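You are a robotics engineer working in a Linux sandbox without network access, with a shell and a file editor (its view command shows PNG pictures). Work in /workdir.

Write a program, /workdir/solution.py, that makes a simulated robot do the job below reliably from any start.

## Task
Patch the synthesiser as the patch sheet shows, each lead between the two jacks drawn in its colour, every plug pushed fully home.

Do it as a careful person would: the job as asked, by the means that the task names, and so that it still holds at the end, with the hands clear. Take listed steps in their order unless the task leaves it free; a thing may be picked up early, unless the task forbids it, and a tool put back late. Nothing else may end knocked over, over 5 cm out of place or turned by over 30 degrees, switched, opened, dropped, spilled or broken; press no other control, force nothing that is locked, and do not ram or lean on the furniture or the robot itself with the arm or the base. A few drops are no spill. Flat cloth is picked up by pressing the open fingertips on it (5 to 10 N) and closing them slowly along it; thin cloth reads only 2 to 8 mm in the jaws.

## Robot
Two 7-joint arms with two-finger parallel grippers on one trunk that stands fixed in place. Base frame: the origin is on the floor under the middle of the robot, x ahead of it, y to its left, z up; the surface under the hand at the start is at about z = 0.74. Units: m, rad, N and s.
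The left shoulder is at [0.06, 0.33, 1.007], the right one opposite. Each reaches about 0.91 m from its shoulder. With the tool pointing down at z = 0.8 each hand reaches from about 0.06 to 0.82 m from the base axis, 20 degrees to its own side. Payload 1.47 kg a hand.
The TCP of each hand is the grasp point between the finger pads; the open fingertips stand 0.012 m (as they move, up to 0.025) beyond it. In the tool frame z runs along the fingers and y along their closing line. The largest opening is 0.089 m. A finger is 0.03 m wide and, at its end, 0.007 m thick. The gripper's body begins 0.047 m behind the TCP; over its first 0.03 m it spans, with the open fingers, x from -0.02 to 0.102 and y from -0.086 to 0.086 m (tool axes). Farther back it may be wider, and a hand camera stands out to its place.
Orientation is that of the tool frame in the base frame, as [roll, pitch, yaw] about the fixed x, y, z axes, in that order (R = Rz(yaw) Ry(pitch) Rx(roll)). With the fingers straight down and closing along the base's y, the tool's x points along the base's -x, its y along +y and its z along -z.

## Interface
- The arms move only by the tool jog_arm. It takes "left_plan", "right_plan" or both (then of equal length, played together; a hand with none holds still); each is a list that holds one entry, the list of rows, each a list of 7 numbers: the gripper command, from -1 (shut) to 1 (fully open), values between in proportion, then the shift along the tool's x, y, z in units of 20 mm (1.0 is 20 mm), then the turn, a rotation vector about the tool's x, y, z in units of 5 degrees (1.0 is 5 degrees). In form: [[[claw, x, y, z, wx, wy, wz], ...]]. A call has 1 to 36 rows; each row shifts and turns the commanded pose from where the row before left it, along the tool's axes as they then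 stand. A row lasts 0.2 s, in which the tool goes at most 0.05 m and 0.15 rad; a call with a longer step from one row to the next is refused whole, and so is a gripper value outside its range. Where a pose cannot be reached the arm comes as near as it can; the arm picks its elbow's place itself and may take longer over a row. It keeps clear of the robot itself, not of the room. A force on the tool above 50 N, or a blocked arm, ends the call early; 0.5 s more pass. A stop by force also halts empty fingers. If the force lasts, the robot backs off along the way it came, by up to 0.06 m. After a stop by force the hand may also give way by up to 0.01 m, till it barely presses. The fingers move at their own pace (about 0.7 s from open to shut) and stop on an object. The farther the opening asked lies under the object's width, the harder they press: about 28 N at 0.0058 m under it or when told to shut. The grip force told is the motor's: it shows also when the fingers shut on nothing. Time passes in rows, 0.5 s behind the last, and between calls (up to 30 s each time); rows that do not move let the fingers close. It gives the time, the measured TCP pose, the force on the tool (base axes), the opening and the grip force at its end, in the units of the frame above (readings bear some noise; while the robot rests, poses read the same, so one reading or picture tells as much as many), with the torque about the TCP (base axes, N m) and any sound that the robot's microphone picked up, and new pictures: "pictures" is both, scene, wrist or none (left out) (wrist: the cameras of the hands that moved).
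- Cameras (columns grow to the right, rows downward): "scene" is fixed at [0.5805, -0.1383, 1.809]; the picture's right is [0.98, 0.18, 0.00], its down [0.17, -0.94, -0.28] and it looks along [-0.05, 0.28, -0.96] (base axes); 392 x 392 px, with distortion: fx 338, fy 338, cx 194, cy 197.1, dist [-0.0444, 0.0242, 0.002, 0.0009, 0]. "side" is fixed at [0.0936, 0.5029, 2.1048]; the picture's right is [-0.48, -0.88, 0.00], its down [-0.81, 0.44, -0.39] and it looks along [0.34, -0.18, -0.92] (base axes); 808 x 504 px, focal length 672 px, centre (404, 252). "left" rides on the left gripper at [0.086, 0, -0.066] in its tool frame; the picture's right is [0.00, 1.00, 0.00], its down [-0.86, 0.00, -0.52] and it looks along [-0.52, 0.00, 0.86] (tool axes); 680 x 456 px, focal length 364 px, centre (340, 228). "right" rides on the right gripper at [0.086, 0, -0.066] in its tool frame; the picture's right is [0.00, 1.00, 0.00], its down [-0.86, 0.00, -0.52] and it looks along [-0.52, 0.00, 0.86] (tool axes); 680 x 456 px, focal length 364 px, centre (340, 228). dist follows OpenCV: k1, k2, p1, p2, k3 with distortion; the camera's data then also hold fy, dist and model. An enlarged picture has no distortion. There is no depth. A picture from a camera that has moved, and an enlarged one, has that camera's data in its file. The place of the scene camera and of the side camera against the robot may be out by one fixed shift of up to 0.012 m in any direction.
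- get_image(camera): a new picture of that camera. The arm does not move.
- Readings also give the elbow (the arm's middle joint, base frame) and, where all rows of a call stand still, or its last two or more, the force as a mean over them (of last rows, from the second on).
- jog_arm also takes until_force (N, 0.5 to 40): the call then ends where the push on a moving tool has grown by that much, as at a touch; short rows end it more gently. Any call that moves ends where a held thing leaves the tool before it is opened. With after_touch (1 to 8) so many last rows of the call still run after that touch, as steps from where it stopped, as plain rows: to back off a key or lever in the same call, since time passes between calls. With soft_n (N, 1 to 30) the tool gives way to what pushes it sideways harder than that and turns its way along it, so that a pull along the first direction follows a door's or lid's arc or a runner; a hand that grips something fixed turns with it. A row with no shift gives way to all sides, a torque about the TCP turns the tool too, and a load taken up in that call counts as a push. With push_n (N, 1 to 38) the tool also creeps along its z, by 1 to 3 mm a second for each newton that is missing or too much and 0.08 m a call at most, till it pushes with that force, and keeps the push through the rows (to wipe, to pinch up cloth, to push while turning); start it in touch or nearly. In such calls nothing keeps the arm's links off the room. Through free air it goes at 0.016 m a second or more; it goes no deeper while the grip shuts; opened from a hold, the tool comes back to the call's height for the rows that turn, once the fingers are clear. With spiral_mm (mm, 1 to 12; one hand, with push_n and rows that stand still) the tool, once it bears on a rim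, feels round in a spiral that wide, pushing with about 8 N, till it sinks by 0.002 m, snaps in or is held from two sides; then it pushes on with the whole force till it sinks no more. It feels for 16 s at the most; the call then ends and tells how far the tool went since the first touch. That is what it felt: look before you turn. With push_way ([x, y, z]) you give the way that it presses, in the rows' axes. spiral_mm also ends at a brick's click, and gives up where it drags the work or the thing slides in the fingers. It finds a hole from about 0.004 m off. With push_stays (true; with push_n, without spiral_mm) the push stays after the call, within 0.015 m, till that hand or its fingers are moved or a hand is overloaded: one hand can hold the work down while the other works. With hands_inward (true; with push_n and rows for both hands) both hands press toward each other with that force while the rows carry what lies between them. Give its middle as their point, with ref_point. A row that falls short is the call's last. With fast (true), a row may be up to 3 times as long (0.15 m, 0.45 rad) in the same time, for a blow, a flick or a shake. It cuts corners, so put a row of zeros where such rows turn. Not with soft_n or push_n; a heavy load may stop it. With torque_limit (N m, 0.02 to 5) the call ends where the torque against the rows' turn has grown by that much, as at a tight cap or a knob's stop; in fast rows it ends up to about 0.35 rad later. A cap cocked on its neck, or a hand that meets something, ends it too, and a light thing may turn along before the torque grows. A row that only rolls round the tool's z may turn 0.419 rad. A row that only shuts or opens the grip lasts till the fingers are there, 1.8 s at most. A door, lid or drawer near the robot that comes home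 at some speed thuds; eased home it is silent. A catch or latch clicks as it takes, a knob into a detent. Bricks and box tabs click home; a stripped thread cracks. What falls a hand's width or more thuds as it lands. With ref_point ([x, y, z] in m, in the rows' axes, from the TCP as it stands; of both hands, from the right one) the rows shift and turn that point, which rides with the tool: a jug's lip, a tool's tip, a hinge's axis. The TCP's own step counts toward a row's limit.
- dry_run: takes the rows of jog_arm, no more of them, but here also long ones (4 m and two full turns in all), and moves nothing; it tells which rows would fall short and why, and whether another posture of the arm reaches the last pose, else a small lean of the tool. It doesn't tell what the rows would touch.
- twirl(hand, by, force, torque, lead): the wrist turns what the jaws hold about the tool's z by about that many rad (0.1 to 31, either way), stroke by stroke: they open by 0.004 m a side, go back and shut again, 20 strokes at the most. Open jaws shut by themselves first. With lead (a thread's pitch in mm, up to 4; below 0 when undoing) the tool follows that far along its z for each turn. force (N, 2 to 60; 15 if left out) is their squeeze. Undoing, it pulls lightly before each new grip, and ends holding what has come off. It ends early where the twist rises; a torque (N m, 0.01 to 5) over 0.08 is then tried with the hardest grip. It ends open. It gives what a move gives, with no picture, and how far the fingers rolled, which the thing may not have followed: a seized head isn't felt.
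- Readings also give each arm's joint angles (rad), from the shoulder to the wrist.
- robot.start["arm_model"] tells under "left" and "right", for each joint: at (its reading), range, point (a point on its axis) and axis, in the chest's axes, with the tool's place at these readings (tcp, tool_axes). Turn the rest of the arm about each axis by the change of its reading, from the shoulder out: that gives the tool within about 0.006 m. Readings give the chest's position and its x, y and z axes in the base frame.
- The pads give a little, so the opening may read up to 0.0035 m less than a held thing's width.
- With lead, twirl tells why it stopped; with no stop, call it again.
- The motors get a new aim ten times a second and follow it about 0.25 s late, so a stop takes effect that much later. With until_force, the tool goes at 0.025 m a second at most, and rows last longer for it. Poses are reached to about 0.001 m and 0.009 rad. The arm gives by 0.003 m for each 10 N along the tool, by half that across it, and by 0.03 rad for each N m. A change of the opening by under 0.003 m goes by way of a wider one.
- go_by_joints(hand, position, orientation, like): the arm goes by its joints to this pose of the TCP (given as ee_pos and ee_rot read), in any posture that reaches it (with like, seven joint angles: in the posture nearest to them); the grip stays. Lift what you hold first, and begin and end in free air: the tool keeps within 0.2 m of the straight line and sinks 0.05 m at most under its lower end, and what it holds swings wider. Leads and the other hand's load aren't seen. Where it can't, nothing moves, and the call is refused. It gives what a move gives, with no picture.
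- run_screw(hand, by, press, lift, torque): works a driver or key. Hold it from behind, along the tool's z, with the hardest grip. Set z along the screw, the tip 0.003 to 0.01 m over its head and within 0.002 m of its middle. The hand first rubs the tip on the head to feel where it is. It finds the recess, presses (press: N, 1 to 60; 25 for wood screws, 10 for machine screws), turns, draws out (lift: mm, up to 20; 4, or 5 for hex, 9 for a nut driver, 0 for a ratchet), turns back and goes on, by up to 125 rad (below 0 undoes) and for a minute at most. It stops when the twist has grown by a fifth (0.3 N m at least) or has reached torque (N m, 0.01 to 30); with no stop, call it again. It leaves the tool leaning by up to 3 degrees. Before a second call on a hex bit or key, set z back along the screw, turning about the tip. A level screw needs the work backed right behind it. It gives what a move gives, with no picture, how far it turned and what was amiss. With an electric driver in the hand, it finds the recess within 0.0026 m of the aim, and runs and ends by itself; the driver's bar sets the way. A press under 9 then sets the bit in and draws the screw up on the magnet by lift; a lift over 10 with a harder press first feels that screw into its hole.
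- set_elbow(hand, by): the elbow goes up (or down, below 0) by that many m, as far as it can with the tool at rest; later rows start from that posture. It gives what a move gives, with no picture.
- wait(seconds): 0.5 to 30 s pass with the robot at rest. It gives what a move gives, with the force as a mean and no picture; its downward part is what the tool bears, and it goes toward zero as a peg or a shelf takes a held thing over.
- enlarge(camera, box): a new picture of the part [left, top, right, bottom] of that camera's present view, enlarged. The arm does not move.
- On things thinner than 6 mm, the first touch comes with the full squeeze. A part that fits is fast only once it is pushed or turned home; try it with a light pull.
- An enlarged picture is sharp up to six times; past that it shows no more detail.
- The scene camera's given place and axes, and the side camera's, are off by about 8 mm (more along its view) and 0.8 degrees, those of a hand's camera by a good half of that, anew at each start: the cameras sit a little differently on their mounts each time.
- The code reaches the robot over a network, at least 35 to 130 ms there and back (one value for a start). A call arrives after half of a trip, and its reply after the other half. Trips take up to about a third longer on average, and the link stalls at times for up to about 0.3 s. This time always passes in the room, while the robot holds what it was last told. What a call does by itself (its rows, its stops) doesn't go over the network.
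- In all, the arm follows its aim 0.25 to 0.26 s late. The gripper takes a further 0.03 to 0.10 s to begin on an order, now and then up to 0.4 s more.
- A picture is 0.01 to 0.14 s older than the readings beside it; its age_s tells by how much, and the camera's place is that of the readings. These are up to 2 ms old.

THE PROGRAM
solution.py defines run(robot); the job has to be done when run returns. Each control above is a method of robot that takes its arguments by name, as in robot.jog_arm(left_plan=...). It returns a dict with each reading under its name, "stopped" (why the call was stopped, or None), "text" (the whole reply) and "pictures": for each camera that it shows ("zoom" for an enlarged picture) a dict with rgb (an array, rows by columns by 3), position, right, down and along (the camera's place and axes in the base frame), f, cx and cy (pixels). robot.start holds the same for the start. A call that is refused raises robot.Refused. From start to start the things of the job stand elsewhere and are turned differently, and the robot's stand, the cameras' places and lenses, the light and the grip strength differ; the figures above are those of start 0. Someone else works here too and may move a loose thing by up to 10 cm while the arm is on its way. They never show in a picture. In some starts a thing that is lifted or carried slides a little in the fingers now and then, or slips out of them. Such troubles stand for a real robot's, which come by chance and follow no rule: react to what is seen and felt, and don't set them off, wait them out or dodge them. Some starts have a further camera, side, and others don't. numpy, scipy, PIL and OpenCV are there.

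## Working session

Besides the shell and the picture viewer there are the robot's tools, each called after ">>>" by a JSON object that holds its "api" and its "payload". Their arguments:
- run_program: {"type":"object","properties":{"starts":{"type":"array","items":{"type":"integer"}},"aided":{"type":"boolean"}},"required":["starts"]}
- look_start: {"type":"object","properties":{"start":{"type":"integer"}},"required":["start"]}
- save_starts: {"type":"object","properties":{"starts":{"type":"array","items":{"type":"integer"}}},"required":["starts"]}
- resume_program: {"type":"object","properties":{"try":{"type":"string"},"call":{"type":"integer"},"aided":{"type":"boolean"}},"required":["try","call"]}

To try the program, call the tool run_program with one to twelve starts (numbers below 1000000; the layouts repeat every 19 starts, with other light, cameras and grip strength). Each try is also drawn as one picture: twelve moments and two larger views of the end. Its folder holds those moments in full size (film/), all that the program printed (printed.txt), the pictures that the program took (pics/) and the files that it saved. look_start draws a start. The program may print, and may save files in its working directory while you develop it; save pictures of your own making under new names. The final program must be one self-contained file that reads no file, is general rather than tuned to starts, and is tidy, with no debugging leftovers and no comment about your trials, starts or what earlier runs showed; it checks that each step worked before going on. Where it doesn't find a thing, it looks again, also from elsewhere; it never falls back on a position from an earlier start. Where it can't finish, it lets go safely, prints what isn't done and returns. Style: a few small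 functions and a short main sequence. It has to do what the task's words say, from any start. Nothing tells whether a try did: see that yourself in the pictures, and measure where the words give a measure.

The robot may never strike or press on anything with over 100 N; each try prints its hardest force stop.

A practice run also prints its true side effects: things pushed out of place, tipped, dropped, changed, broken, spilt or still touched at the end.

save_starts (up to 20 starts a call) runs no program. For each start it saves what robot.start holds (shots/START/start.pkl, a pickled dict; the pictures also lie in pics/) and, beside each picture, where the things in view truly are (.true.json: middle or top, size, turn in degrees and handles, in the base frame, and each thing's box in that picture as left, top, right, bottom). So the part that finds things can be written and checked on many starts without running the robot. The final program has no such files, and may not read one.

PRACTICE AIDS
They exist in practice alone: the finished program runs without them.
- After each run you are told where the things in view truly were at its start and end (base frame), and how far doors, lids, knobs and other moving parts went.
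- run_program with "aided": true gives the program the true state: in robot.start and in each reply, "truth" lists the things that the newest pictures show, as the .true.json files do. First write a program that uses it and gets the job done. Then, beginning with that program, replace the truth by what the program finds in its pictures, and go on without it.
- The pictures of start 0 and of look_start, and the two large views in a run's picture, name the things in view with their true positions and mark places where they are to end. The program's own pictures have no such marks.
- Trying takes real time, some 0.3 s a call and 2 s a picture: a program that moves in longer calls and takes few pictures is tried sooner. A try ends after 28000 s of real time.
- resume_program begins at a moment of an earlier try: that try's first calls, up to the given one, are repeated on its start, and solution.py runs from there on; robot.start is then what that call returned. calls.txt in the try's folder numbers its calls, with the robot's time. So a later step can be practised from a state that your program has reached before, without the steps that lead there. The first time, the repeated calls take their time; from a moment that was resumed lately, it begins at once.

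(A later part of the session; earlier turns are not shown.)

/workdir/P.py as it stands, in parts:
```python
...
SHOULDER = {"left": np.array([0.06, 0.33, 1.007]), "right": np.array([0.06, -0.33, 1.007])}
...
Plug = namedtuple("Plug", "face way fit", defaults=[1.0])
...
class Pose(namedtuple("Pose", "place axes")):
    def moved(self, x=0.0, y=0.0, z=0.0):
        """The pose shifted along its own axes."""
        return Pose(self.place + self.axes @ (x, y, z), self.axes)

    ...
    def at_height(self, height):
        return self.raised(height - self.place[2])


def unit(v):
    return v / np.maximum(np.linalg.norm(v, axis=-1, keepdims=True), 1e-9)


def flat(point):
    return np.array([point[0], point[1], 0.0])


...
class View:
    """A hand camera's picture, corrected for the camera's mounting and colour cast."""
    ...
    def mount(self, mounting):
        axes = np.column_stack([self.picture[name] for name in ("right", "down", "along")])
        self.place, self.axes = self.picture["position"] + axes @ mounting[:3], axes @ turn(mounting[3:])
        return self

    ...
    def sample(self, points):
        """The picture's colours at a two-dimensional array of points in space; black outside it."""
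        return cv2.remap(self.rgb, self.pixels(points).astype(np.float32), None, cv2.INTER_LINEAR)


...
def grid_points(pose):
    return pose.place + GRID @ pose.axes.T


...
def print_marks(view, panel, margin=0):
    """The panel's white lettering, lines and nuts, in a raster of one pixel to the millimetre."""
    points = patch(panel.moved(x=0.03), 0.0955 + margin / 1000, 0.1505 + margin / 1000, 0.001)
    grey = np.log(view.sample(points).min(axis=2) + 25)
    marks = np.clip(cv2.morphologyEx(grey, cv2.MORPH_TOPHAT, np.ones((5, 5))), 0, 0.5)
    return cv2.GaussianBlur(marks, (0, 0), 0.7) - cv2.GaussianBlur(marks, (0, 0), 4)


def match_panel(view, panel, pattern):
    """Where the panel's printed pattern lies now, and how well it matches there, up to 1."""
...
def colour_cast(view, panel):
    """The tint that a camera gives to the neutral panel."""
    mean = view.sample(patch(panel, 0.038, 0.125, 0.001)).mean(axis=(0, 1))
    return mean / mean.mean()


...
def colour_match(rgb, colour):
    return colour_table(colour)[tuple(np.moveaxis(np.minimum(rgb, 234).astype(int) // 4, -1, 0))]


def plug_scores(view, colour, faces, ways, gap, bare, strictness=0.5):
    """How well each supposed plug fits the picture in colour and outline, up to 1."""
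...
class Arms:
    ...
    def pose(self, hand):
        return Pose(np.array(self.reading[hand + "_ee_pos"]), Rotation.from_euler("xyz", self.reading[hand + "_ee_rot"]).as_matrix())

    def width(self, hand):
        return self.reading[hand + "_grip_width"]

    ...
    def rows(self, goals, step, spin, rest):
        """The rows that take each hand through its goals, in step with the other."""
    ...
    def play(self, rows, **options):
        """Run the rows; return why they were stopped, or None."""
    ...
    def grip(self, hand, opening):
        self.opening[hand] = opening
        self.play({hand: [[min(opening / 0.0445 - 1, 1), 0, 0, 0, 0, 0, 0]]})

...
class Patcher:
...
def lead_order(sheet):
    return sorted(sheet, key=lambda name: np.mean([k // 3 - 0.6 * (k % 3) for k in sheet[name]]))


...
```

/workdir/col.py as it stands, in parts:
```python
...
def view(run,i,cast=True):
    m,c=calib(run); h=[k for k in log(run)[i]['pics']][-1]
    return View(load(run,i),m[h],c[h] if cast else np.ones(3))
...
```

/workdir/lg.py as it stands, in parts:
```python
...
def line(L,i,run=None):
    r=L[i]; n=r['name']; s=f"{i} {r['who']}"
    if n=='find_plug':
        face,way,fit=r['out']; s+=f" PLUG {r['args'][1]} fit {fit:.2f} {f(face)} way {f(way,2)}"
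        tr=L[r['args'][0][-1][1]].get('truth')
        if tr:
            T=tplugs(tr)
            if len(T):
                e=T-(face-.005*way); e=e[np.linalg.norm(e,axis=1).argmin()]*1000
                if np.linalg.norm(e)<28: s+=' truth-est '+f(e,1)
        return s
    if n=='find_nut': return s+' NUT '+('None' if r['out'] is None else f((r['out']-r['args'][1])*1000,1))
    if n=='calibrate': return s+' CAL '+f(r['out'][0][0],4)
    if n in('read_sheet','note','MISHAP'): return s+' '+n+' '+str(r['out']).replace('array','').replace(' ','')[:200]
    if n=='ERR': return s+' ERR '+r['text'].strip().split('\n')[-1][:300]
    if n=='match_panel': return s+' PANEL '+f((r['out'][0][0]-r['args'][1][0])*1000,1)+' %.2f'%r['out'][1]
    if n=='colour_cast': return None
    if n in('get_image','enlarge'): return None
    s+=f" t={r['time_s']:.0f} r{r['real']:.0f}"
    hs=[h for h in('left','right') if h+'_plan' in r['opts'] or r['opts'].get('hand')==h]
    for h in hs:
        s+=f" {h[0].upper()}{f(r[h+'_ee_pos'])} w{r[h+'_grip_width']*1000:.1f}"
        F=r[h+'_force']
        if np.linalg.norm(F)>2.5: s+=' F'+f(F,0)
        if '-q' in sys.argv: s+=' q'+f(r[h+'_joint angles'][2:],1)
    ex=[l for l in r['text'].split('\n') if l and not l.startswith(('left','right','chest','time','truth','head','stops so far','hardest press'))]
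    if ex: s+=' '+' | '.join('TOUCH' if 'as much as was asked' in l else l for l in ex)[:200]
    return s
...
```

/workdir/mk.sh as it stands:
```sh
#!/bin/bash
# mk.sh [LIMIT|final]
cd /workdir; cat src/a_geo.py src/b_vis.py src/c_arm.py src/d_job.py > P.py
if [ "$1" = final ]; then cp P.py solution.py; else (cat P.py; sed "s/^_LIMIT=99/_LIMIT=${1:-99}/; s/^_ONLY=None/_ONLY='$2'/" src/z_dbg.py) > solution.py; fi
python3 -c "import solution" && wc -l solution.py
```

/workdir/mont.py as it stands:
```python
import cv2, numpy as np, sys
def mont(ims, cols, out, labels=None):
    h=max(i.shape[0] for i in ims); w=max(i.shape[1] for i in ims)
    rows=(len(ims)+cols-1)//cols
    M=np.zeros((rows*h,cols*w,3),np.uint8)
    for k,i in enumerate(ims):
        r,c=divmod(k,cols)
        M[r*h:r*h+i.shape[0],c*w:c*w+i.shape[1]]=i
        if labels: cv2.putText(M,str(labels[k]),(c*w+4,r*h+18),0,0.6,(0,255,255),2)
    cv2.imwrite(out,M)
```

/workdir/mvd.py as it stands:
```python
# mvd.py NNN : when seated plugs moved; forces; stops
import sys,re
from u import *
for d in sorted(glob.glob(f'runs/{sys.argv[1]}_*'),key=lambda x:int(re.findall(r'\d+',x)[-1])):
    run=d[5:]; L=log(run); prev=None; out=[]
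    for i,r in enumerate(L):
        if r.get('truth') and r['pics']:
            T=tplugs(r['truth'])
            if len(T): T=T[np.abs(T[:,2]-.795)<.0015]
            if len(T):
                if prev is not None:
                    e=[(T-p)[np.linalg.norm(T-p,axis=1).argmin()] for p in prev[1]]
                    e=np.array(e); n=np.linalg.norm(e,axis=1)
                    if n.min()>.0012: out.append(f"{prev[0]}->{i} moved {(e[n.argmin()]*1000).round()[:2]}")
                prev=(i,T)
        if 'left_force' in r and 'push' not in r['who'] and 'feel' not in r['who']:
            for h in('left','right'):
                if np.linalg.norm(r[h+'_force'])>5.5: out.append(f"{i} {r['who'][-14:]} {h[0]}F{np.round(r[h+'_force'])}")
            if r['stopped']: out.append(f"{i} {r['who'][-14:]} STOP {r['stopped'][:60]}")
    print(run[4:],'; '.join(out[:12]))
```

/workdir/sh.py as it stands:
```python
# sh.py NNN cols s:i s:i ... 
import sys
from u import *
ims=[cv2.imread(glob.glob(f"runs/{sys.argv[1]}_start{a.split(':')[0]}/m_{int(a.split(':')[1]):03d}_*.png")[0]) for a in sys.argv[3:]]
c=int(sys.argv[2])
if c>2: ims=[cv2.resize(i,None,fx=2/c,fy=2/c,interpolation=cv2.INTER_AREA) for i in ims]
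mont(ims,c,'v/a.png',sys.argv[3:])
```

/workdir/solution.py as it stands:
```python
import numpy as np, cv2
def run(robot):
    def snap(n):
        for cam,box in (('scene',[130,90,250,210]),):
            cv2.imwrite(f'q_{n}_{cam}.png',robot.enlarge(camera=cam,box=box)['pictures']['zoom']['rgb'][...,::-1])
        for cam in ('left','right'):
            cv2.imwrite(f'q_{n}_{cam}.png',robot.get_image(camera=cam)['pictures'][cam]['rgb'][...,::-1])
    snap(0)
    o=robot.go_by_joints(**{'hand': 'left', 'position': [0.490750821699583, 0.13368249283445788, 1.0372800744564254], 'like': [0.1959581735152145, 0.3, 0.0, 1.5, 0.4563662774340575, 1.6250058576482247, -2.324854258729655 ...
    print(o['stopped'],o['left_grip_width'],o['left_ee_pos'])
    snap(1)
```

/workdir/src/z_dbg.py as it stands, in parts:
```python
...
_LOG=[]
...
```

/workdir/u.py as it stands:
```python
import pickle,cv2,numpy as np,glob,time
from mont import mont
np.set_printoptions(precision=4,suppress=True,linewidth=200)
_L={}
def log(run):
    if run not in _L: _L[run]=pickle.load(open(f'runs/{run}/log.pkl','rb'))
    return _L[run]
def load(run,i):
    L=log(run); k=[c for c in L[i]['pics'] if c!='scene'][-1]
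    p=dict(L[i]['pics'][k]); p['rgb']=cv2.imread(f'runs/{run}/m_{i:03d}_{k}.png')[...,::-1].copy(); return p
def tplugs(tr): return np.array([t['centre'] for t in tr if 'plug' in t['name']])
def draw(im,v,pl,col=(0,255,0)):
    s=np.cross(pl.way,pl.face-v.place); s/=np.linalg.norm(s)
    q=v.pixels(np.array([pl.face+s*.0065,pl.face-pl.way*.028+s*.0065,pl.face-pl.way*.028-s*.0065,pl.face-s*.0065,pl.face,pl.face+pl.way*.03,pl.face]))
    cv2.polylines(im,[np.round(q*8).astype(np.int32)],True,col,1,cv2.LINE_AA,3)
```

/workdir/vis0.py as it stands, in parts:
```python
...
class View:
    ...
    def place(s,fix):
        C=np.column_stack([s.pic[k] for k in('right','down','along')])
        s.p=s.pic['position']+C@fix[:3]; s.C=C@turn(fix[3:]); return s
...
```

View /workdir/v/a.png

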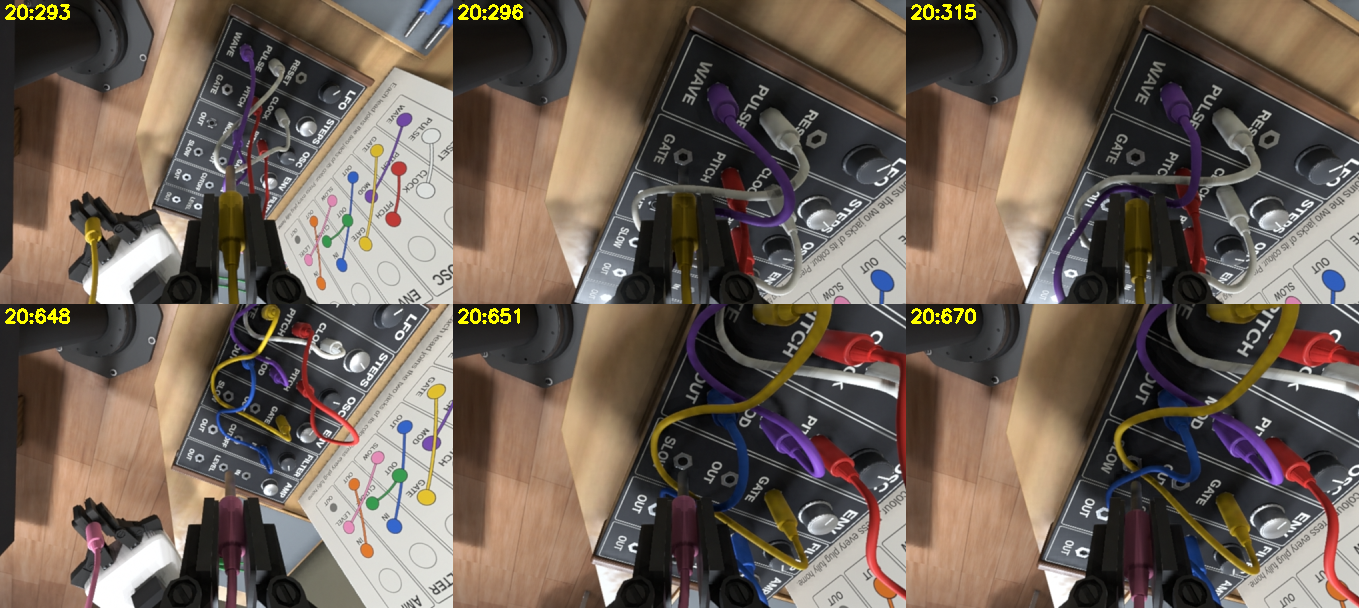

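```bash
cd /workdir && python3 lg.py '017_start20' 485 520 | grep -v "swing\|search.move" | cut -c1-180; python3 lg.py '017_start20' 700 724 | cut -c1-180;  python3 sh.py 017 3 20:489 20:493 20:511 20:590 20:708 20:714
```

```text
485 fetch.search.lying_plug PLUG green fit 0.87 (0.613,-0.236,0.755) way (-0.99,-0.04,-0.11)
490 fetch.search.lying_plug PLUG green fit 0.87 (0.619,-0.225,0.744) way (-0.98,-0.17,-0.14)
491 fetch.search.lying_plug PLUG green fit 0.82 (0.612,-0.236,0.755) way (-1.00,-0.02,-0.04)
492 fetch.move t=793 r5 R(0.591,-0.237,0.834) w22.7
494 fetch PLUG green fit 0.82 (0.612,-0.236,0.755) way (-1.00,0.01,-0.02)
495 fetch.move t=796 r3 R(0.592,-0.236,0.785) w22.7
496 fetch.feel t=797 r2 R(0.592,-0.236,0.782) w22.7 TOUCH
497 fetch.move t=798 r2 R(0.592,-0.236,0.783) w22.7
498 fetch.pinch.grip t=799 r1 R(0.592,-0.236,0.784) w0.0
499 fetch.pinch.grip t=800 r1 R(0.592,-0.236,0.784) w22.9
500 fetch MISHAP ('itsplugwasnotgripped',)
501 fetch.search.lying_plug PLUG green fit 0.00 (0.613,0.284,0.745) way (-0.99,-0.10,0.11)
502 fetch.search.lying_plug PLUG green fit 0.87 (0.613,-0.236,0.755) way (-0.99,-0.04,-0.11)
503 search.rise.move t=805 r5 R(0.592,-0.236,0.809) w22.9
504 rise.lift.feel t=813 r10 R(0.591,-0.235,1.010) w22.9
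508 fetch.search.lying_plug PLUG green fit 0.88 (0.619,-0.224,0.744) way (-0.96,-0.21,-0.17)
509 fetch.search.lying_plug PLUG green fit 0.82 (0.612,-0.236,0.756) way (-0.99,-0.03,-0.10)
510 fetch.move t=820 r4 R(0.591,-0.236,0.833) w22.9
512 fetch PLUG green fit 0.80 (0.612,-0.236,0.755) way (-1.00,0.01,-0.04)
513 fetch.move t=824 r4 R(0.591,-0.236,0.783) w22.9
514 fetch.feel t=825 r2 R(0.592,-0.236,0.782) w22.9 TOUCH
515 fetch.move t=826 r1 R(0.592,-0.235,0.783) w22.9
516 fetch.pinch.grip t=827 r1 R(0.592,-0.235,0.783) w0.0
517 fetch.pinch.grip t=828 r1 R(0.592,-0.235,0.783) w22.7
518 fetch MISHAP ('itsplugwasnotgripped',)
519 let_go.grip t=829 r1 L(0.491,0.168,1.080) w29.6
700 fetch.move t=1122 r4 R(0.652,-0.198,0.782) w22.9
701 fetch.feel t=1123 r3 R(0.652,-0.198,0.773) w22.9 TOUCH
702 fetch.move t=1124 r2 R(0.652,-0.198,0.774) w22.9
703 fetch.pinch.grip t=1125 r2 R(0.652,-0.198,0.774) w6.3
704 fetch.move t=1128 r6 R(0.652,-0.199,1.106) w6.3
705 present.move t=1131 r8 R(0.630,-0.136,1.153) w6.3
706 take.swing t=1133 r7 L(0.544,-0.124,1.254) w29.5
707 take.move t=1134 r3 L(0.558,-0.124,1.232) w39.6
709 take PLUG pink fit 0.09 (0.620,-0.102,1.157) way (0.90,-0.29,-0.33)
710 take MISHAP ('itsplugwasnotseenintherighthand',)
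711 present.move t=1136 r4 R(0.630,-0.136,1.153) w6.3
712 take.swing t=1137 r3 L(0.544,-0.123,1.254) w39.6
713 take.move t=1138 r3 L(0.557,-0.124,1.232) w39.6
715 take PLUG pink fit 0.09 (0.620,-0.102,1.156) way (0.89,-0.31,-0.32)
716 take MISHAP ('itsplugwasnotseenintherighthand',)
717 let_go.grip t=1140 r5 L(0.557,-0.124,1.233) w29.5
718 let_go.move t=1145 r17 R(0.576,-0.193,1.149) w6.3 stopped in row 16 (right hand): the force on the tool passed its limit at 58 N (the readings are from after the stop) (hand on
719 let_go.move MISHAP ('amovewasstopped:stoppedinrow16(righthand):theforceonthetoolpasseditslimitat58N(thereadingsarefromafterthestop)(handontheotherarm);thecommandedposeisnowthem
720  ERR <run_path>.Mishap: a move was stopped: stopped in row 16 (right hand): the force on the tool passed its limit at 58 N (the readings are from after the stop) (hand on the o
```

View /workdir/v/a.png

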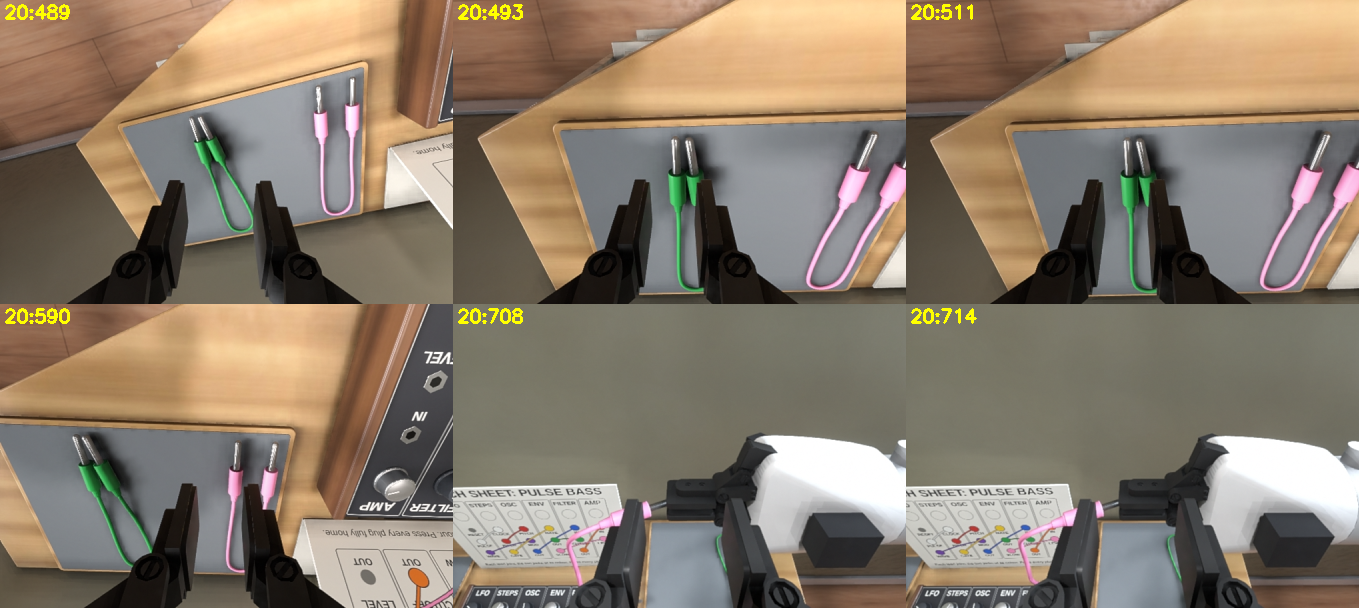

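```bash
cd /workdir && cat u.py col.py | head -50
cat > mkres.py <<'E'
# mkres.py RUN IDX codefile : solution.py that resumes before log entry IDX with the Patcher's state restored; code defines test(p, arms, robot)
import sys,base64,pickle,subprocess,zlib
from u import *
subprocess.run(['./mk.sh','9'],stdout=subprocess.DEVNULL)
import P
run,idx=sys.argv[1],int(sys.argv[2]); L=log(run)
calls=sum('opts' in r for r in L[:idx])
import re
pre=open(f'runs/{run}/calls.txt').read().splitlines()
base=int(pre[0].split()[0])-1
def state(L,idx,run):
    if L and L[0]['name']=='STATE': st=dict(L[0]['out'])
    else:
        c=[r for r in L if r['name']=='calibrate'][-1]; (pl,ax),mount=c['out']; panel=P.Pose(np.array(pl),np.array(ax))
        views=[]
        for h,(_,i) in c['args'][0]:
            pic=dict(L[i]['pics'][h]); pic['rgb']=cv2.imread(f'runs/{run}/m_{i:03d}_{h}.png')[...,::-1]; views.append((h,P.View(pic,mount[h])))
        st=dict(origin=np.array(c['args'][1][0]),panel=tuple(panel),mount=mount,pattern=np.mean([P.print_marks(v,panel) for _,v in views],axis=0),
          cast={h:P.colour_cast(v,panel) for h,v in views},sheet=[r for r in L if r['name']=='read_sheet'][-1]['out'],seated={},grasp=None)
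        i0=max(i for i,r in enumerate(L) if r['name']=='read_sheet'); st['tray']={}
        for i in range(i0,i0+8):
            for h,pic in L[i]['pics'].items():
                if h in st['tray']: continue
                pic=dict(pic); pic['jpg']=cv2.imencode('.jpg',cv2.imread(f'runs/{run}/m_{i:03d}_{h}.png'))[1].tobytes(); st['tray'][h]=pic
    st['seated']=dict(st['seated']); last=None
    for r in L[:idx]:
        if r['name']=='match_panel': st['panel']=tuple(np.array(a) for a in r['args'][1])
        if r['name']=='note' and r['who']=='insert':
            jack,g,a=r['out']; st['grasp']=tuple(g); k=int(np.linalg.norm(P.grid_points(P.Pose(*st['panel']))-jack,axis=1).argmin()); last=(k,a[0])
        if 'opts' in r and 'snap' in str(r.get('heard')) and last: st['seated'][last[0]]=last[1]
    return st
st=state(L,idx,run)
src=open('solution.py').read()
src+=f'''
import base64 as _b,zlib as _z
_ST=_pk.loads(_z.decompress(_b.b64decode({base64.b64encode(zlib.compress(pickle.dumps(st)))!r})))
def _main(robot):
    _LOG.append(dict(name='STATE',who='',out=_ST,pics={{}}))
    p=Patcher(robot); a=p.arms
    p.origin,p.panel,p.pattern,p.sheet,p.seated=_ST['origin'],Pose(*_ST['panel']),_ST['pattern'],_ST['sheet'],dict(_ST['seated'])
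    p.grasp=_ST['grasp'] and Plug(*_ST['grasp']); a.mounting,a.cast=_ST['mount'],_ST['cast']
    p.tray_views={{h:View(dict(c,rgb=cv2.imdecode(np.frombuffer(c['jpg'],np.uint8),1)[...,::-1]),a.mounting[h],a.cast[h]) for h,c in _ST['tray'].items()}}
    for h in SHOULDER: a.opening[h]=0 if a.reading[h+'_finger_force']>8 else a.width(h)
    test(p,a,robot)
def shot(robot,*cams):
    for c in cams:
        if c=='scene': robot.enlarge(camera='scene',box=[130,100,260,230])
        else: robot.get_image(camera=c)
'''+open(sys.argv[3]).read()
open('solution.py','w').write(src); import solution
print('resume',run,'call',base+calls,'seated',st['seated'])
E
sed -i "s/    if n=='colour_cast': return None/    if n in('colour_cast','STATE'): return None/" lg.py
mkdir -p x; cat > x/a.py <<'E'
def test(p,a,robot):
    # force profile of a plain diagonal lift
    a.grip('left',0.022)
    start=a.pose('left'); goal=start.moved(x=0.05).at_height(1.04); out=[]
    for k in range(1,15):
        g=Pose(start.place+(goal.place-start.place)*k/14,start.axes)
        a.play(a.rows({'left':[g]},0.008,0.1,0))
        out.append(f"{a.pose('left').place[2]:.3f}:{np.round(a.reading['left_force']).astype(int).tolist()}".replace(' ',''))
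        if k in (3,7,10,14): shot(robot,'left','scene')
    print(' '.join(out),a.heard)
E
python3 mkres.py 017_start14 136 x/a.py
```

```text
import pickle,cv2,numpy as np,glob,time
from mont import mont
np.set_printoptions(precision=4,suppress=True,linewidth=200)
_L={}
def log(run):
    if run not in _L: _L[run]=pickle.load(open(f'runs/{run}/log.pkl','rb'))
    return _L[run]
def load(run,i):
    L=log(run); k=[c for c in L[i]['pics'] if c!='scene'][-1]
    p=dict(L[i]['pics'][k]); p['rgb']=cv2.imread(f'runs/{run}/m_{i:03d}_{k}.png')[...,::-1].copy(); return p
def tplugs(tr): return np.array([t['centre'] for t in tr if 'plug' in t['name']])
def draw(im,v,pl,col=(0,255,0)):
    s=np.cross(pl.way,pl.face-v.place); s/=np.linalg.norm(s)
    q=v.pixels(np.array([pl.face+s*.0065,pl.face-pl.way*.028+s*.0065,pl.face-pl.way*.028-s*.0065,pl.face-s*.0065,pl.face,pl.face+pl.way*.03,pl.face]))
    cv2.polylines(im,[np.round(q*8).astype(np.int32)],True,col,1,cv2.LINE_AA,3)
import P,sys,re
from u import *
from P import View,Plug,unit
def calib(run):
    L=log(run); m=[r for r in L if r['name']=='calibrate'][-1]['out'][1]
    cs=[r for r in L if r['name']=='colour_cast']; cast={}
    for r in cs: cast[[c for c in L[r['args'][0][1]]['pics']][-1]]=r['out']
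    return m,cast
def view(run,i,cast=True):
    m,c=calib(run); h=[k for k in log(run)[i]['pics']][-1]
    return View(load(run,i),m[h],c[h] if cast else np.ones(3))
if __name__=='__main__':
    D=[]
    for d in sorted(glob.glob('runs/01[01]_*')):
        run=d[5:]; L=log(run); m,cast=calib(run)
        print(run,{h:c.round(2).tolist() for h,c in cast.items()})
        for i,r in enumerate(L):
            if r['name']=='find_plug':
                face,way,fit=r['out']; col=r['args'][1]
                if fit<(.6 if 'lying' in r['who'] else .25): continue
                k=r['args'][0][-1][1]; v=view(run,k,False); h=[c for c in L[k]['pics']][-1]
                s=unit(np.cross(way,face-v.place)); n=np.cross(way,s)
                pts=np.array([[face-way*a/1000+s*o/1000+n*.005 for a in (4,14,24) for o in (-3,0,3)]])
                for c in v.sample(pts)[0]: D.append((col,run,i,c,cast[h]))
    pickle.dump(D,open('cols.pkl','wb'))
    import matplotlib; matplotlib.use('Agg'); import matplotlib.pyplot as plt
    fig,ax=plt.subplots(2,4,figsize=(14,7))
    for a,col in zip(ax.ravel(),P.TONES):
        X=np.array([d[3]/d[4] for d in D if d[0]==col]); o=np.argsort(P.TONES[col])
        a.plot(X[:,o[1]],X[:,o[2]],'r.',ms=2); a.plot(X[:,o[1]],X[:,o[0]],'b.',ms=2); a.set_title(col); a.set_xlim(0,270); a.set_ylim(0,270); a.grid()
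    plt.tight_layout(); plt.savefig('v/a.png',dpi=90)
resume 017_start14 call 100 seated {1: 115, 5: -60, 4: 115}
```

>>> {"api": "resume_program", "payload": {"try": "017_start14", "call": 100, "aided": true}}

```text
start 14: the program ran to its end; ended at 232 s after 26 calls; force stops 0; side effects: patch red a is still touched; picture: runs/019_start14/film.png
truly, at the start (base frame, m): synthesiser cable middle [0.718, -0.151, 0.751]; synthesiser cable plug middle [0.617, -0.134, 0.754], turned -90.0 degrees; synthesiser cable plug middle [0.617, -0.167, 0.754], turned -90.0 degrees; synthesiser cable middle [0.586, 0.503, 0.751]; synthesiser cable plug middle [0.572, 0.402, 0.754], turned 2.0 degrees; synthesiser cable plug middle [0.606, 0.403, 0.754], turned 2.0 degrees; synthesiser cable middle [0.718, -0.289, 0.751]; synthesiser cable plug middle [0.617, -0.272, 0.754], turned -90.0 degrees; synthesiser cable plug middle [0.617, -0.305, 0.754], turned -90.0 degrees; synthesiser cable middle [0.448, 0.498, 0.751]; synthesiser cable plug middle [0.434, 0.397, 0.754], turned 2.0 degrees; synthesiser cable plug middle [0.468, 0.398, 0.754], turned 2.0 degrees; synthesiser cable middle [0.655, 0.505, 0.751]; synthesiser cable plug middle [0.641, 0.404, 0.754], turned 2.0 degrees; synthesiser cable plug middle [0.675, 0.405, 0.754], turned 2.0 degrees; synthesiser cable middle [0.718, -0.22, 0.751]
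truly, at the end (base frame, m): synthesiser cable middle [0.516, 0.236, 0.857]; synthesiser cable plug middle [0.563, 0.235, 0.795], turned 108.0 degrees; synthesiser cable plug middle [0.524, 0.284, 0.795], turned 112.0 degrees; synthesiser cable middle [0.586, 0.503, 0.751]; synthesiser cable plug middle [0.572, 0.402, 0.754], turned 2.0 degrees; synthesiser cable plug middle [0.606, 0.403, 0.754], turned 2.0 degrees; synthesiser cable middle [0.497, 0.195, 0.934]; synthesiser cable plug middle [0.445, 0.094, 0.926], turned 25.0 degrees; synthesiser cable plug middle [0.525, 0.234, 0.795], turned 122.0 degrees; synthesiser cable middle [0.448, 0.498, 0.751]; synthesiser cable plug middle [0.434, 0.397, 0.754], turned 2.0 degrees; synthesiser cable plug middle [0.468, 0.398, 0.754], turned 2.0 degrees; synthesiser cable middle [0.655, 0.505, 0.751]; synthesiser cable plug middle [0.641, 0.404, 0.754], turned 2.0 degrees; synthesiser cable plug middle [0.675, 0.405, 0.754], turned 2.0 degrees; synthesiser cable middle [0.718, -0.22, 0.751]
0.842:[0,0,-2] 0.858:[-1,0,1] 0.873:[-1,0,1] 0.888:[0,0,0] 0.903:[0,0,1] 0.918:[0,0,0] 0.934:[0,0,0] 0.949:[0,0,0] 0.964:[1,0,0] 0.980:[1,0,-1] 0.994:[1,0,0] 1.011:[0,0,-1] 1.025:[-1,0,-1] 1.038:[0,0,0] []
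leads 1.5 mishaps 0
```

```bash
cd /workdir && cat > all.py <<'E'
# all.py RUN cols [from to] : all logged pictures of a run
import sys
from u import *
fs=sorted(glob.glob(f'runs/{sys.argv[1]}/m_*.png')); c=int(sys.argv[2])
if len(sys.argv)>3: fs=[f for f in fs if int(sys.argv[3])<=int(f.split('m_')[-1][:3])<int(sys.argv[4])]
w=1500//c
mont([cv2.resize(cv2.imread(f),(w,w*2//3),interpolation=cv2.INTER_AREA) for f in fs],c,'v/a.png',[f.split('m_')[-1][:5] for f in fs])
E
python3 all.py 019_start14 4 0 25
```

```text
(no output)
```

View /workdir/v/a.png

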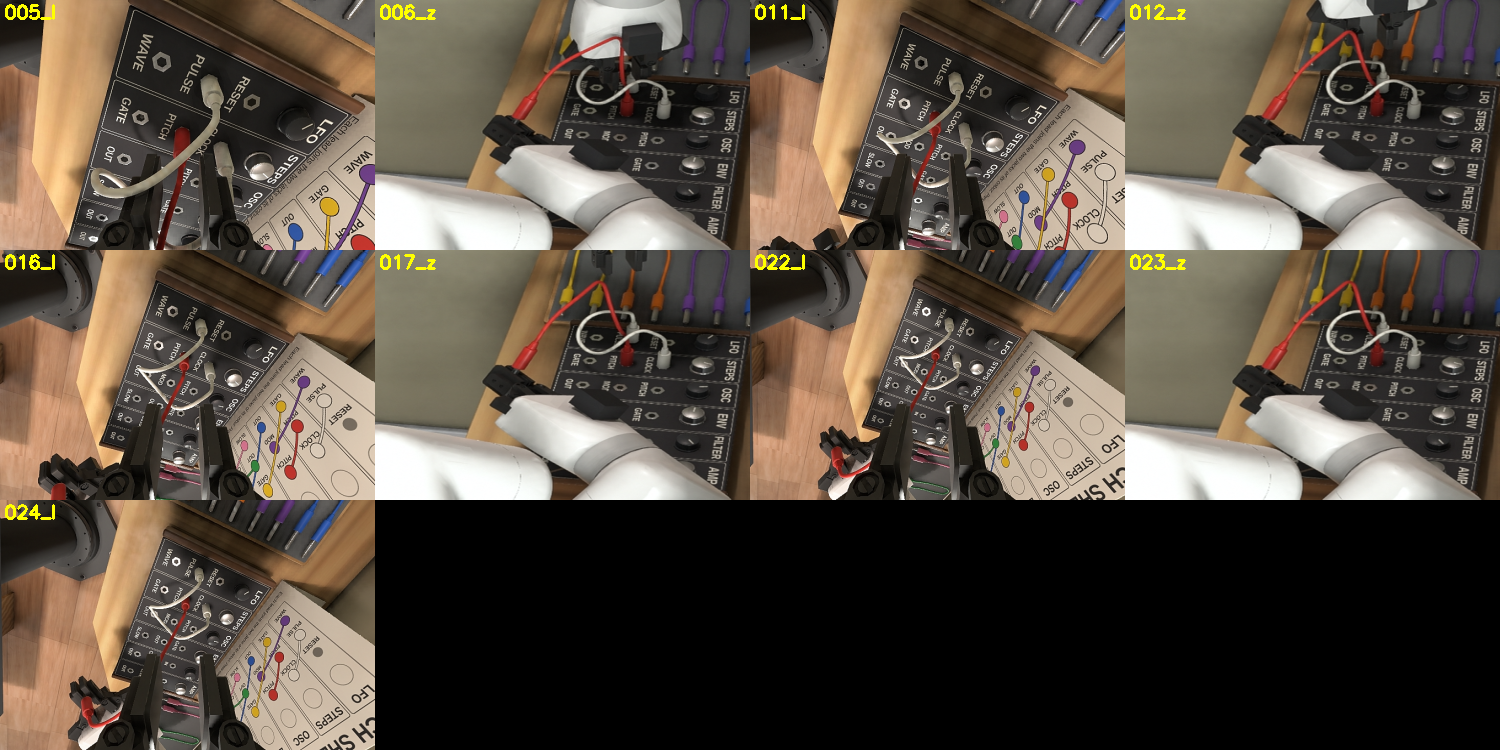

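```bash
cd /workdir && cat > lean.py <<'E'
import sys
from u import *
import P
sheet=dict(white=[1,5],red=[4,8],purple=[0,7],yellow=[3,11],blue=[6,14])
for d in sorted(sum((glob.glob(f'runs/{n}_*') for n in sys.argv[1:]),[])):
    run=d[5:]; L=log(run); (pl,ax),_=[r for r in L if r['name']=='calibrate'][-1]['out']; G=P.grid_points(P.Pose(pl,ax))
    marks=[i for i,r in enumerate(L) if r['name']=='note' and r['who']=='lead']; s=run[4:]+': '
    for n,i in enumerate(marks[1:6]):
        tr=next((r['truth'] for r in L[i:] if r.get('truth') and r['name']=='get_image' and 'left' in r['pics'] and 'insert' in r['who']),None)
        if tr is None: continue
        o=[]
        for c in list(sheet)[:n+1]:
            a,b=G[sheet[c]]; m=(a+b)/2; nrm=np.cross([0,0,1],P.unit(b-a))
            names=[t for t in tr if 'plug' not in t['name'] and t['centre'][2]>.77 and np.linalg.norm((t['centre']-m)[:2])<.09]
            names=[t for t in names if c in str(t)] or names
            if names:
                t=min(names,key=lambda t:abs((t['centre']-m)@P.unit(b-a))); o.append(f"{c[0]}{(t['centre']-m)@nrm*1000:+.0f}/{t['centre'][2]*1000-790:.0f}")
        s+=' '.join(o[-2:])+' | '
    print(s)
print(tr[0] if tr else '')
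E
python3 lean.py 011 017
```

```text
start10: w-39/68 | w-80/169 r-15/103 | r+4/103 p+17/96 | p+14/99 y+30/104 | y+10/97 b-66/167 | 
start12: w+31/40 | w+30/38 r-25/99 | r+4/104 p+15/97 | p+11/98 y+5/97 | y+10/95 b-63/166 | 
start13: w-22/61 | w-27/47 r-29/90 | r-32/34 p+20/47 | p+20/47 y-2/34 | y-67/65 b-65/165 | 
start2: w-48/58 | w-44/38 r+53/63 | r+50/60 p+3/33 | p+17/99 y+13/99 | y+13/99 b-63/169 | 
start4: w-23/82 | w-80/169 r-11/103 | r-79/166 p-1/55 | p+19/98 y+17/96 | y+12/99 b-64/167 | 
start6: w+32/42 | w+32/39 r-17/102 | r-67/164 p+16/97 | p+20/94 y+39/102 | y+11/83 b-63/162 | 
start7: w-26/81 | w-78/168 r-86/55 | r-65/165 p-25/70 | p-30/60 y-49/28 | y-46/15 b-16/15 | 
start9: w-25/69 | w-38/67 r-17/102 | r+4/104 p+9/45 | p+17/96 y+32/104 | y+33/104 b+3/40 | 
start14: w-26/98 | 
start17: w-21/101 | 
start18: w-9/103 | w-1/72 r-29/88 | r-31/37 p+12/101 | p+14/100 y+11/99 | 
start20: w-21/98 | w-33/92 r-19/101 | r-13/103 p+14/92 | p+1/45 y-23/87 | y-33/41 b-19/37 | 
start21: w+24/37 | w+24/37 r-16/103 | r-5/104 p+72/37 | p+72/37 y+11/99 | y+10/99 b-15/37 | 
start26: w-25/98 | w-32/93 r+37/51 | r+37/48 p+6/36 | p+4/31 y+10/99 | 
start29: 
start32: w-58/103 | w-39/88 r-70/94 | r-82/46 p+14/77 | p+14/77 y-48/97 | 
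{'name': 'synthesiser cable', 'centre': [0.503, 0.231, 0.867], 'corners': [[0.455, 0.233, 0.848], [0.497, 0.187, 0.868], [0.543, 0.242, 0.869], [0.52, 0.27, 0.885]], 'top_z': 0.885}
```

```bash
cd /workdir && python3 mvd.py 017 2>&1 | cut -c1-170 | grep -v "insert.push\|fetch.feel" | head -50; python3 lg.py 017_start32 70 86 | cut -c1-150
```

```text
start14 156 sert.lift.move lF[ 9.  7. -3.]; 155->158 moved [-11.  -1.]; 159->164 moved [-23. -14.]; 185 inspect.move STOP stopped in row 4 (left hand): the arm was blocke
start17 161 inspect.move STOP stopped in row 4 (left hand): the arm was blocked (forearm o
start18 380 inspect.move STOP stopped in row 4 (left hand): the arm was blocked (forearm o
start20 660 .straddle.move lF[ 1.  2. 11.]; 661 lug.pinch.grip lF[-5.  1. 16.]; 718 ad.let_go.move STOP stopped in row 16 (right hand): the force on the tool passed
start21 
start26 357 nce.take.swing lF[ -4.  -5. -18.]; 357 nce.take.swing STOP stopped (left hand): the force on the tool passed its limit ; 358 ance.take.move lF[ -6.  -1. -12.]
start29 74 nce.take.swing STOP stopped (left hand): the force on the tool passed its limit ; 75 ance.take.move lF[ 3.  4. -3.]; 76->81 moved [-20.  -8.]; 89 .straddle.mov
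start32 390 inspect.move STOP stopped in row 4 (left hand): the arm was blocked (forearm o
70 plug_first.insert.move t=90 r6 L(0.509,0.267,0.857) w12.8
71 plug_first.insert.push t=106 r60 L(0.510,0.267,0.823) w12.8 the left tool went since the first touch: [-0.0002, 0.0, -0.0161] | heard: snap | stopp
72 plug_first.insert.grip t=107 r3 L(0.510,0.267,0.823) w25.3
73 insert.lift.feel t=115 r24 L(0.510,0.267,0.997) w25.3
74 take.swing t=121 r18 L(0.425,0.129,1.036) w25.3
75 take.move t=122 r2 L(0.426,0.129,1.011) w39.7
77 take PLUG white fit 0.70 (0.427,0.128,0.924) way (-0.24,-0.56,-0.80) truth-est (0.7,-0.7,-0.7)
78 take.move t=124 r6 L(0.436,0.148,0.951) w39.7
79 take.pinch.grip t=126 r4 L(0.436,0.148,0.950) w12.8
80 take.grip t=127 r3 R(0.424,0.112,0.904) w34.5
81 take.move t=128 r3 R(0.463,0.074,0.903) w34.5
82 plug_second.move t=132 r15 L(0.553,0.221,0.964) w12.8 R(0.503,-0.279,1.019) w34.5
83 insert note [([0.5529,0.2197,0.7902]),[([0.0012,-0.,0.0344]),([0.0013,0.,1.]),1.0],[-60]]
85 plug_second.insert.relocate PANEL (-26.9,-27.7,0.0) 0.79
```

```bash
cd /workdir && python3 - <<'E'
from u import *
for s in (21,20,26,18):
    L=log(f'017_start{s}'); print(s,[i for i,r in enumerate(L) if r['name']=='get_image' and 'inspect' in r['who']])
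E
python3 sh.py 017 2 21:608 21:610 21:612 21:614 2>&1 | tail -1; ls runs/017_start21 | grep "m_6"
```

```text
21 [158, 160, 162, 387, 389, 391, 608, 610, 612]
20 [170, 172, 174, 478, 480, 482]
26 [158, 160, 162, 425, 427, 429]
18 [158, 160, 162, 377, 379]
m_601_left.png
m_608_left.png
m_610_left.png
m_612_left.png
m_613_left.png
m_614_right.png
m_615_zoom.png
```

```bash
cd /workdir && python3 sh.py 017 2 21:608 21:610 21:612 21:615
```

```text
(no output)
```

View /workdir/v/a.png

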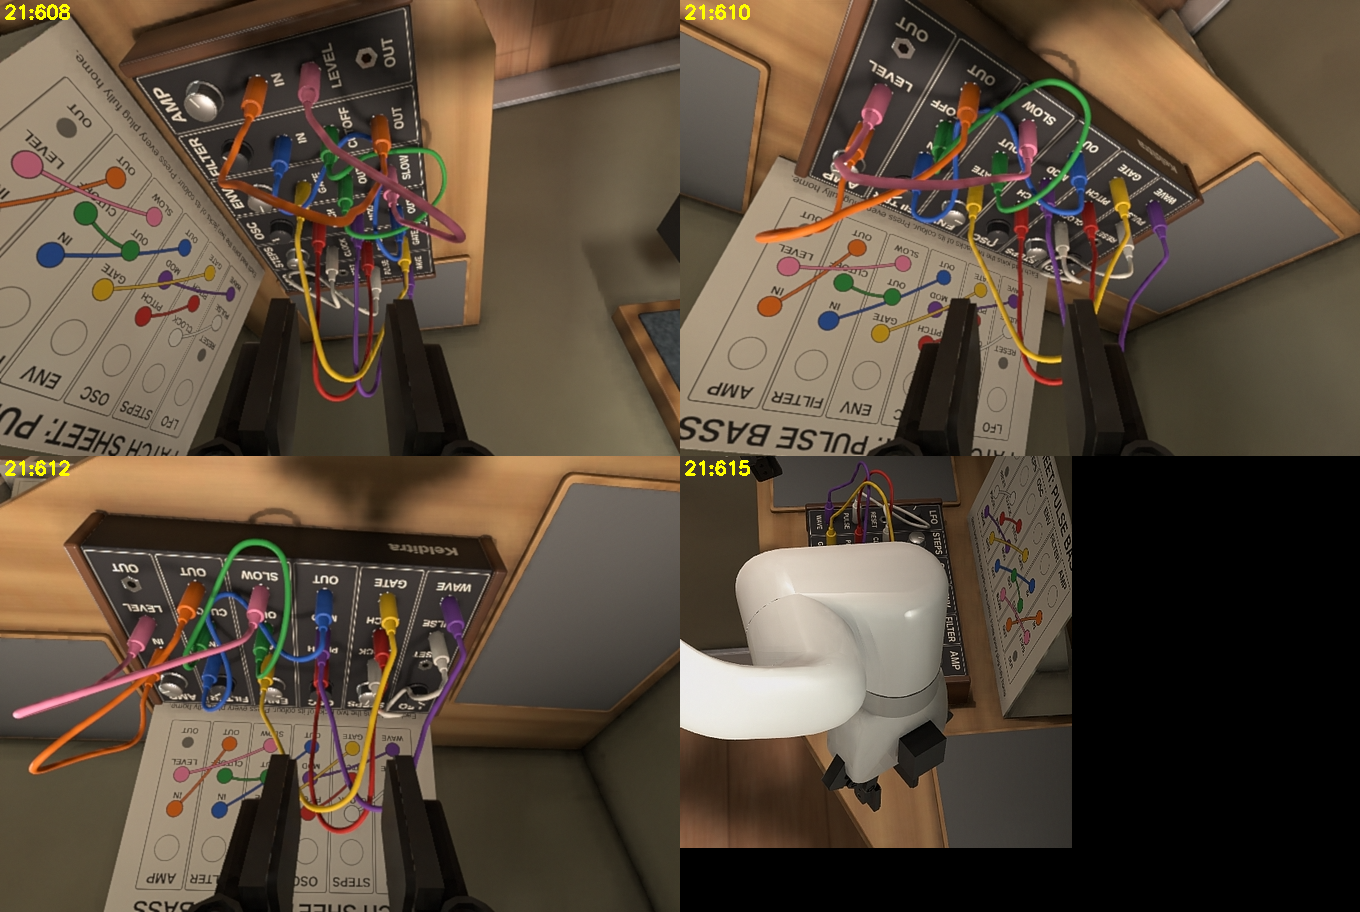

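```bash
cd /workdir && cat > insp.py <<'E'
import sys
from u import *
import P
from col import view
def heights(v,panel,colour,k,hs):
    j=P.grid_points(panel)[k]; r=np.random.default_rng(0)
    off=np.array([[a,b,0] for a in(-1,0,1) for b in(-1,0,1)])*.0008
    f=(j+hs[:,None,None]*P.UP+off).reshape(-1,3)
    return P.plug_scores(v,colour,f,np.tile(-P.UP,(len(f),1)),0.6,False).reshape(len(hs),-1).max(axis=1)
if __name__=='__main__':
  hs=np.arange(-6,26)/1000
  for run,idx,n in (('017_start21',(608,610,612),8),('017_start21',(387,389,391),5),('017_start20',(478,480,482),5),('017_start26',(425,427,429),4)):
    L=log(run); c=[r for r in L if r['name']=='calibrate'][-1]; panel=P.Pose(*map(np.array,c['out'][0]))
    pat=np.mean([P.print_marks(view(run,i,False),panel) for h,(_,i) in c['args'][0]],axis=0)
    sheet=[r for r in L if r['name']=='read_sheet'][-1]['out']
    V=[view(run,i) for i in idx]; M=[P.match_panel(v,panel,pat) for v in V]
    print(run,[(((m[0].place-panel.place)*1000).round(1)[:2].tolist(),round(m[1],2)) for m in M])
    for col in P.lead_order(sheet)[:n]:
        s=f'  {col:7}'
        for k in sheet[col]:
            S=np.array([heights(v,m[0],col,k,hs) for v,m in zip(V,M)])
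            s+=f' |{k:2} '+' '.join(f'{hs[x.argmax()]*1000:+3.0f}:{x.max():.2f}' for x in S)+f' ={hs[(S**2).sum(0).argmax()]*1000:+3.0f}'
        print(s)
E
python3 insp.py
```

```text
017_start21 [([-0.6, -1.3], np.float64(0.53)), ([-1.4, -0.9], np.float64(0.5)), ([-1.9, 0.2], np.float64(0.45))]
  white   | 1  +0:0.43  +0:0.39  +2:0.54 = +0 | 5  +2:0.45  -1:0.61  +0:0.41 = -1
  red     | 4  +0:0.66  +1:0.52  -1:0.64 = -1 | 8  +7:0.67 +11:0.59 +11:0.34 = +7
  purple  | 0  -5:0.32  +3:0.61  +2:0.59 = +3 | 7  -1:0.41 +19:0.29  +4:0.42 = +3
  yellow  | 3  +3:0.50  +1:0.72  +2:0.81 = +3 |11  +1:0.55  +7:0.64  +0:0.40 = +1
  blue    | 6  +3:0.50  -1:0.43  +1:0.58 = +3 |14  +0:0.64  +2:0.52  +6:0.61 = +1
  green   |10  +2:0.42  -1:0.49  +3:0.45 = +0 |13  +2:0.31  +0:0.59 +11:0.28 = +0
  pink    | 9  +3:0.32  +4:0.59  +2:0.53 = +3 |16  +6:0.44  +1:0.60  -3:0.53 = +1
  orange  |12  +1:0.71  +4:0.79  +2:0.63 = +2 |17  +3:0.60  +2:0.39  -3:0.47 = +0
017_start21 [([-0.7, -1.5], np.float64(0.63)), ([-1.1, -0.8], np.float64(0.62)), ([-2.0, 0.5], np.float64(0.56))]
  white   | 1  -2:0.41  +0:0.41  -1:0.50 = +0 | 5  -1:0.60  -2:0.54  -6:0.39 = -1
  red     | 4  +1:0.63  +0:0.59  +1:0.60 = +1 | 8  +0:0.72  +1:0.75 +10:0.33 = +1
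  purple  | 0  +4:0.29  +0:0.58  +3:0.56 = +4 | 7  +2:0.62  +2:0.48  +2:0.41 = +2
  yellow  | 3  +2:0.56  +1:0.71  +2:0.73 = +2 |11  +2:0.66  +1:0.79  +2:0.79 = +1
  blue    | 6  +1:0.70  +2:0.68  +3:0.61 = +2 |14  +1:0.60  +3:0.76  +2:0.53 = +1
017_start20 [([0.2, -0.2], np.float64(0.63)), ([-0.0, -0.7], np.float64(0.53)), ([-0.3, -0.2], np.float64(0.48))]
  white   | 1  +5:0.48  +0:0.29  +0:0.54 = +0 | 5  +0:0.69  -1:0.38  +0:0.45 = +0
  red     | 4  +1:0.52  +2:0.38  +0:0.61 = +1 | 8  -1:0.49  +2:0.60  -3:0.32 = -1
  purple  | 0  -3:0.29  -2:0.51  +3:0.65 = +3 | 7 +10:0.52  -2:0.56  +3:0.45 = +3
  yellow  | 3  +7:0.47  +1:0.67  +3:0.62 = +1 |11  -1:0.63  +1:0.63  +7:0.68 = +2
  blue    | 6  +3:0.73  +2:0.64  +0:0.53 = +3 |14  +1:0.71  +0:0.82  +1:0.69 = +1
017_start26 [([-0.5, -0.1], np.float64(0.67)), ([-0.8, -0.2], np.float64(0.66)), ([-0.4, 0.2], np.float64(0.6))]
  white   | 1  +1:0.44  -2:0.27  -1:0.42 = +1 | 5  +0:0.57  -2:0.42  +1:0.29 = +0
  red     | 4  -1:0.45  +2:0.69  -2:0.46 = +1 | 8  +2:0.66  +3:0.68  +6:0.38 = +2
  purple  | 0  +5:0.36  -2:0.51  +3:0.56 = -2 | 7  +1:0.72  -2:0.55  +2:0.36 = +1
  yellow  | 3  +2:0.61  +1:0.69  +2:0.48 = +2 |11  +1:0.66  +2:0.77  +2:0.82 = +2
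```

```bash
cd /workdir && cat > insp.py <<'E'
import sys
from u import *
import P
from col import view
def foot(v,jack,colour):
    front=P.unit(P.flat(v.place-jack)); side=np.cross(front,P.UP)
    pts=np.array([[jack+(front*np.cos(a)+side*np.sin(a))*0.0065+P.UP*h for a in (-0.6,0,0.6) for h in (0.002,0.004,0.006)]])
    return P.colour_match(v.sample(pts),colour).mean()
def check(run,idx,n,verbose=True):
    L=log(run); c=[r for r in L if r['name']=='calibrate'][-1]; panel=P.Pose(*map(np.array,c['out'][0]))
    pat=np.mean([P.print_marks(view(run,i,False),panel) for h,(_,i) in c['args'][0]],axis=0)
    sheet=[r for r in L if r['name']=='read_sheet'][-1]['out']
    V=[view(run,i) for i in idx]; M=[P.match_panel(v,panel,pat) for v in V]
    print(run,[round(float(m[1]),2) for m in M])
    for col in P.lead_order(sheet)[:n]:
        s=f'  {col:7}'
        for k in sheet[col]:
            s+=f' |{k:2} '+' / '.join(' '.join(f'{foot(v,P.grid_points(m[0])[k]+P.UP*dz,col)*9.49:.0f}' for v,m in zip(V,M)) for dz in (0,-0.009))
        print(s)
if __name__=='__main__':
  for a in (('017_start21',(608,610,612),8),('017_start20',(478,480,482),5),('017_start26',(425,427,429),4)): check(*a)
E
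python3 insp.py
```

```text
017_start21 [0.53, 0.5, 0.45]
  white   | 1 4 6 9 / 1 1 3 | 5 6 9 4 / 1 2 1
  red     | 4 7 4 5 / 0 0 0 | 8 0 0 0 / 0 0 0
  purple  | 0 0 8 8 / 0 0 0 | 7 1 6 0 / 0 0 0
  yellow  | 3 2 7 6 / 0 0 0 |11 9 0 4 / 0 0 0
  blue    | 6 3 1 7 / 0 0 0 |14 7 8 4 / 0 0 0
  green   |10 9 7 3 / 6 0 0 |13 5 7 3 / 0 0 2
  pink    | 9 5 8 8 / 2 0 0 |16 6 9 9 / 0 0 0
  orange  |12 6 8 9 / 0 0 0 |17 5 2 9 / 0 0 3
017_start20 [0.63, 0.53, 0.48]
  white   | 1 2 3 9 / 0 1 5 | 5 9 9 4 / 5 1 0
  red     | 4 9 2 4 / 0 0 0 | 8 8 7 0 / 0 0 0
  purple  | 0 0 9 8 / 0 0 0 | 7 1 8 1 / 0 0 0
  yellow  | 3 2 8 6 / 0 0 0 |11 8 7 1 / 0 0 0
  blue    | 6 9 8 8 / 0 0 0 |14 8 8 8 / 0 0 1
017_start26 [0.67, 0.66, 0.6]
  white   | 1 5 3 7 / 1 1 2 | 5 8 6 3 / 1 7 1
  red     | 4 6 8 5 / 0 0 0 | 8 8 7 1 / 0 0 0
  purple  | 0 2 9 9 / 0 0 0 | 7 9 8 2 / 0 0 0
  yellow  | 3 3 6 6 / 0 0 0 |11 7 8 2 / 0 0 0
```

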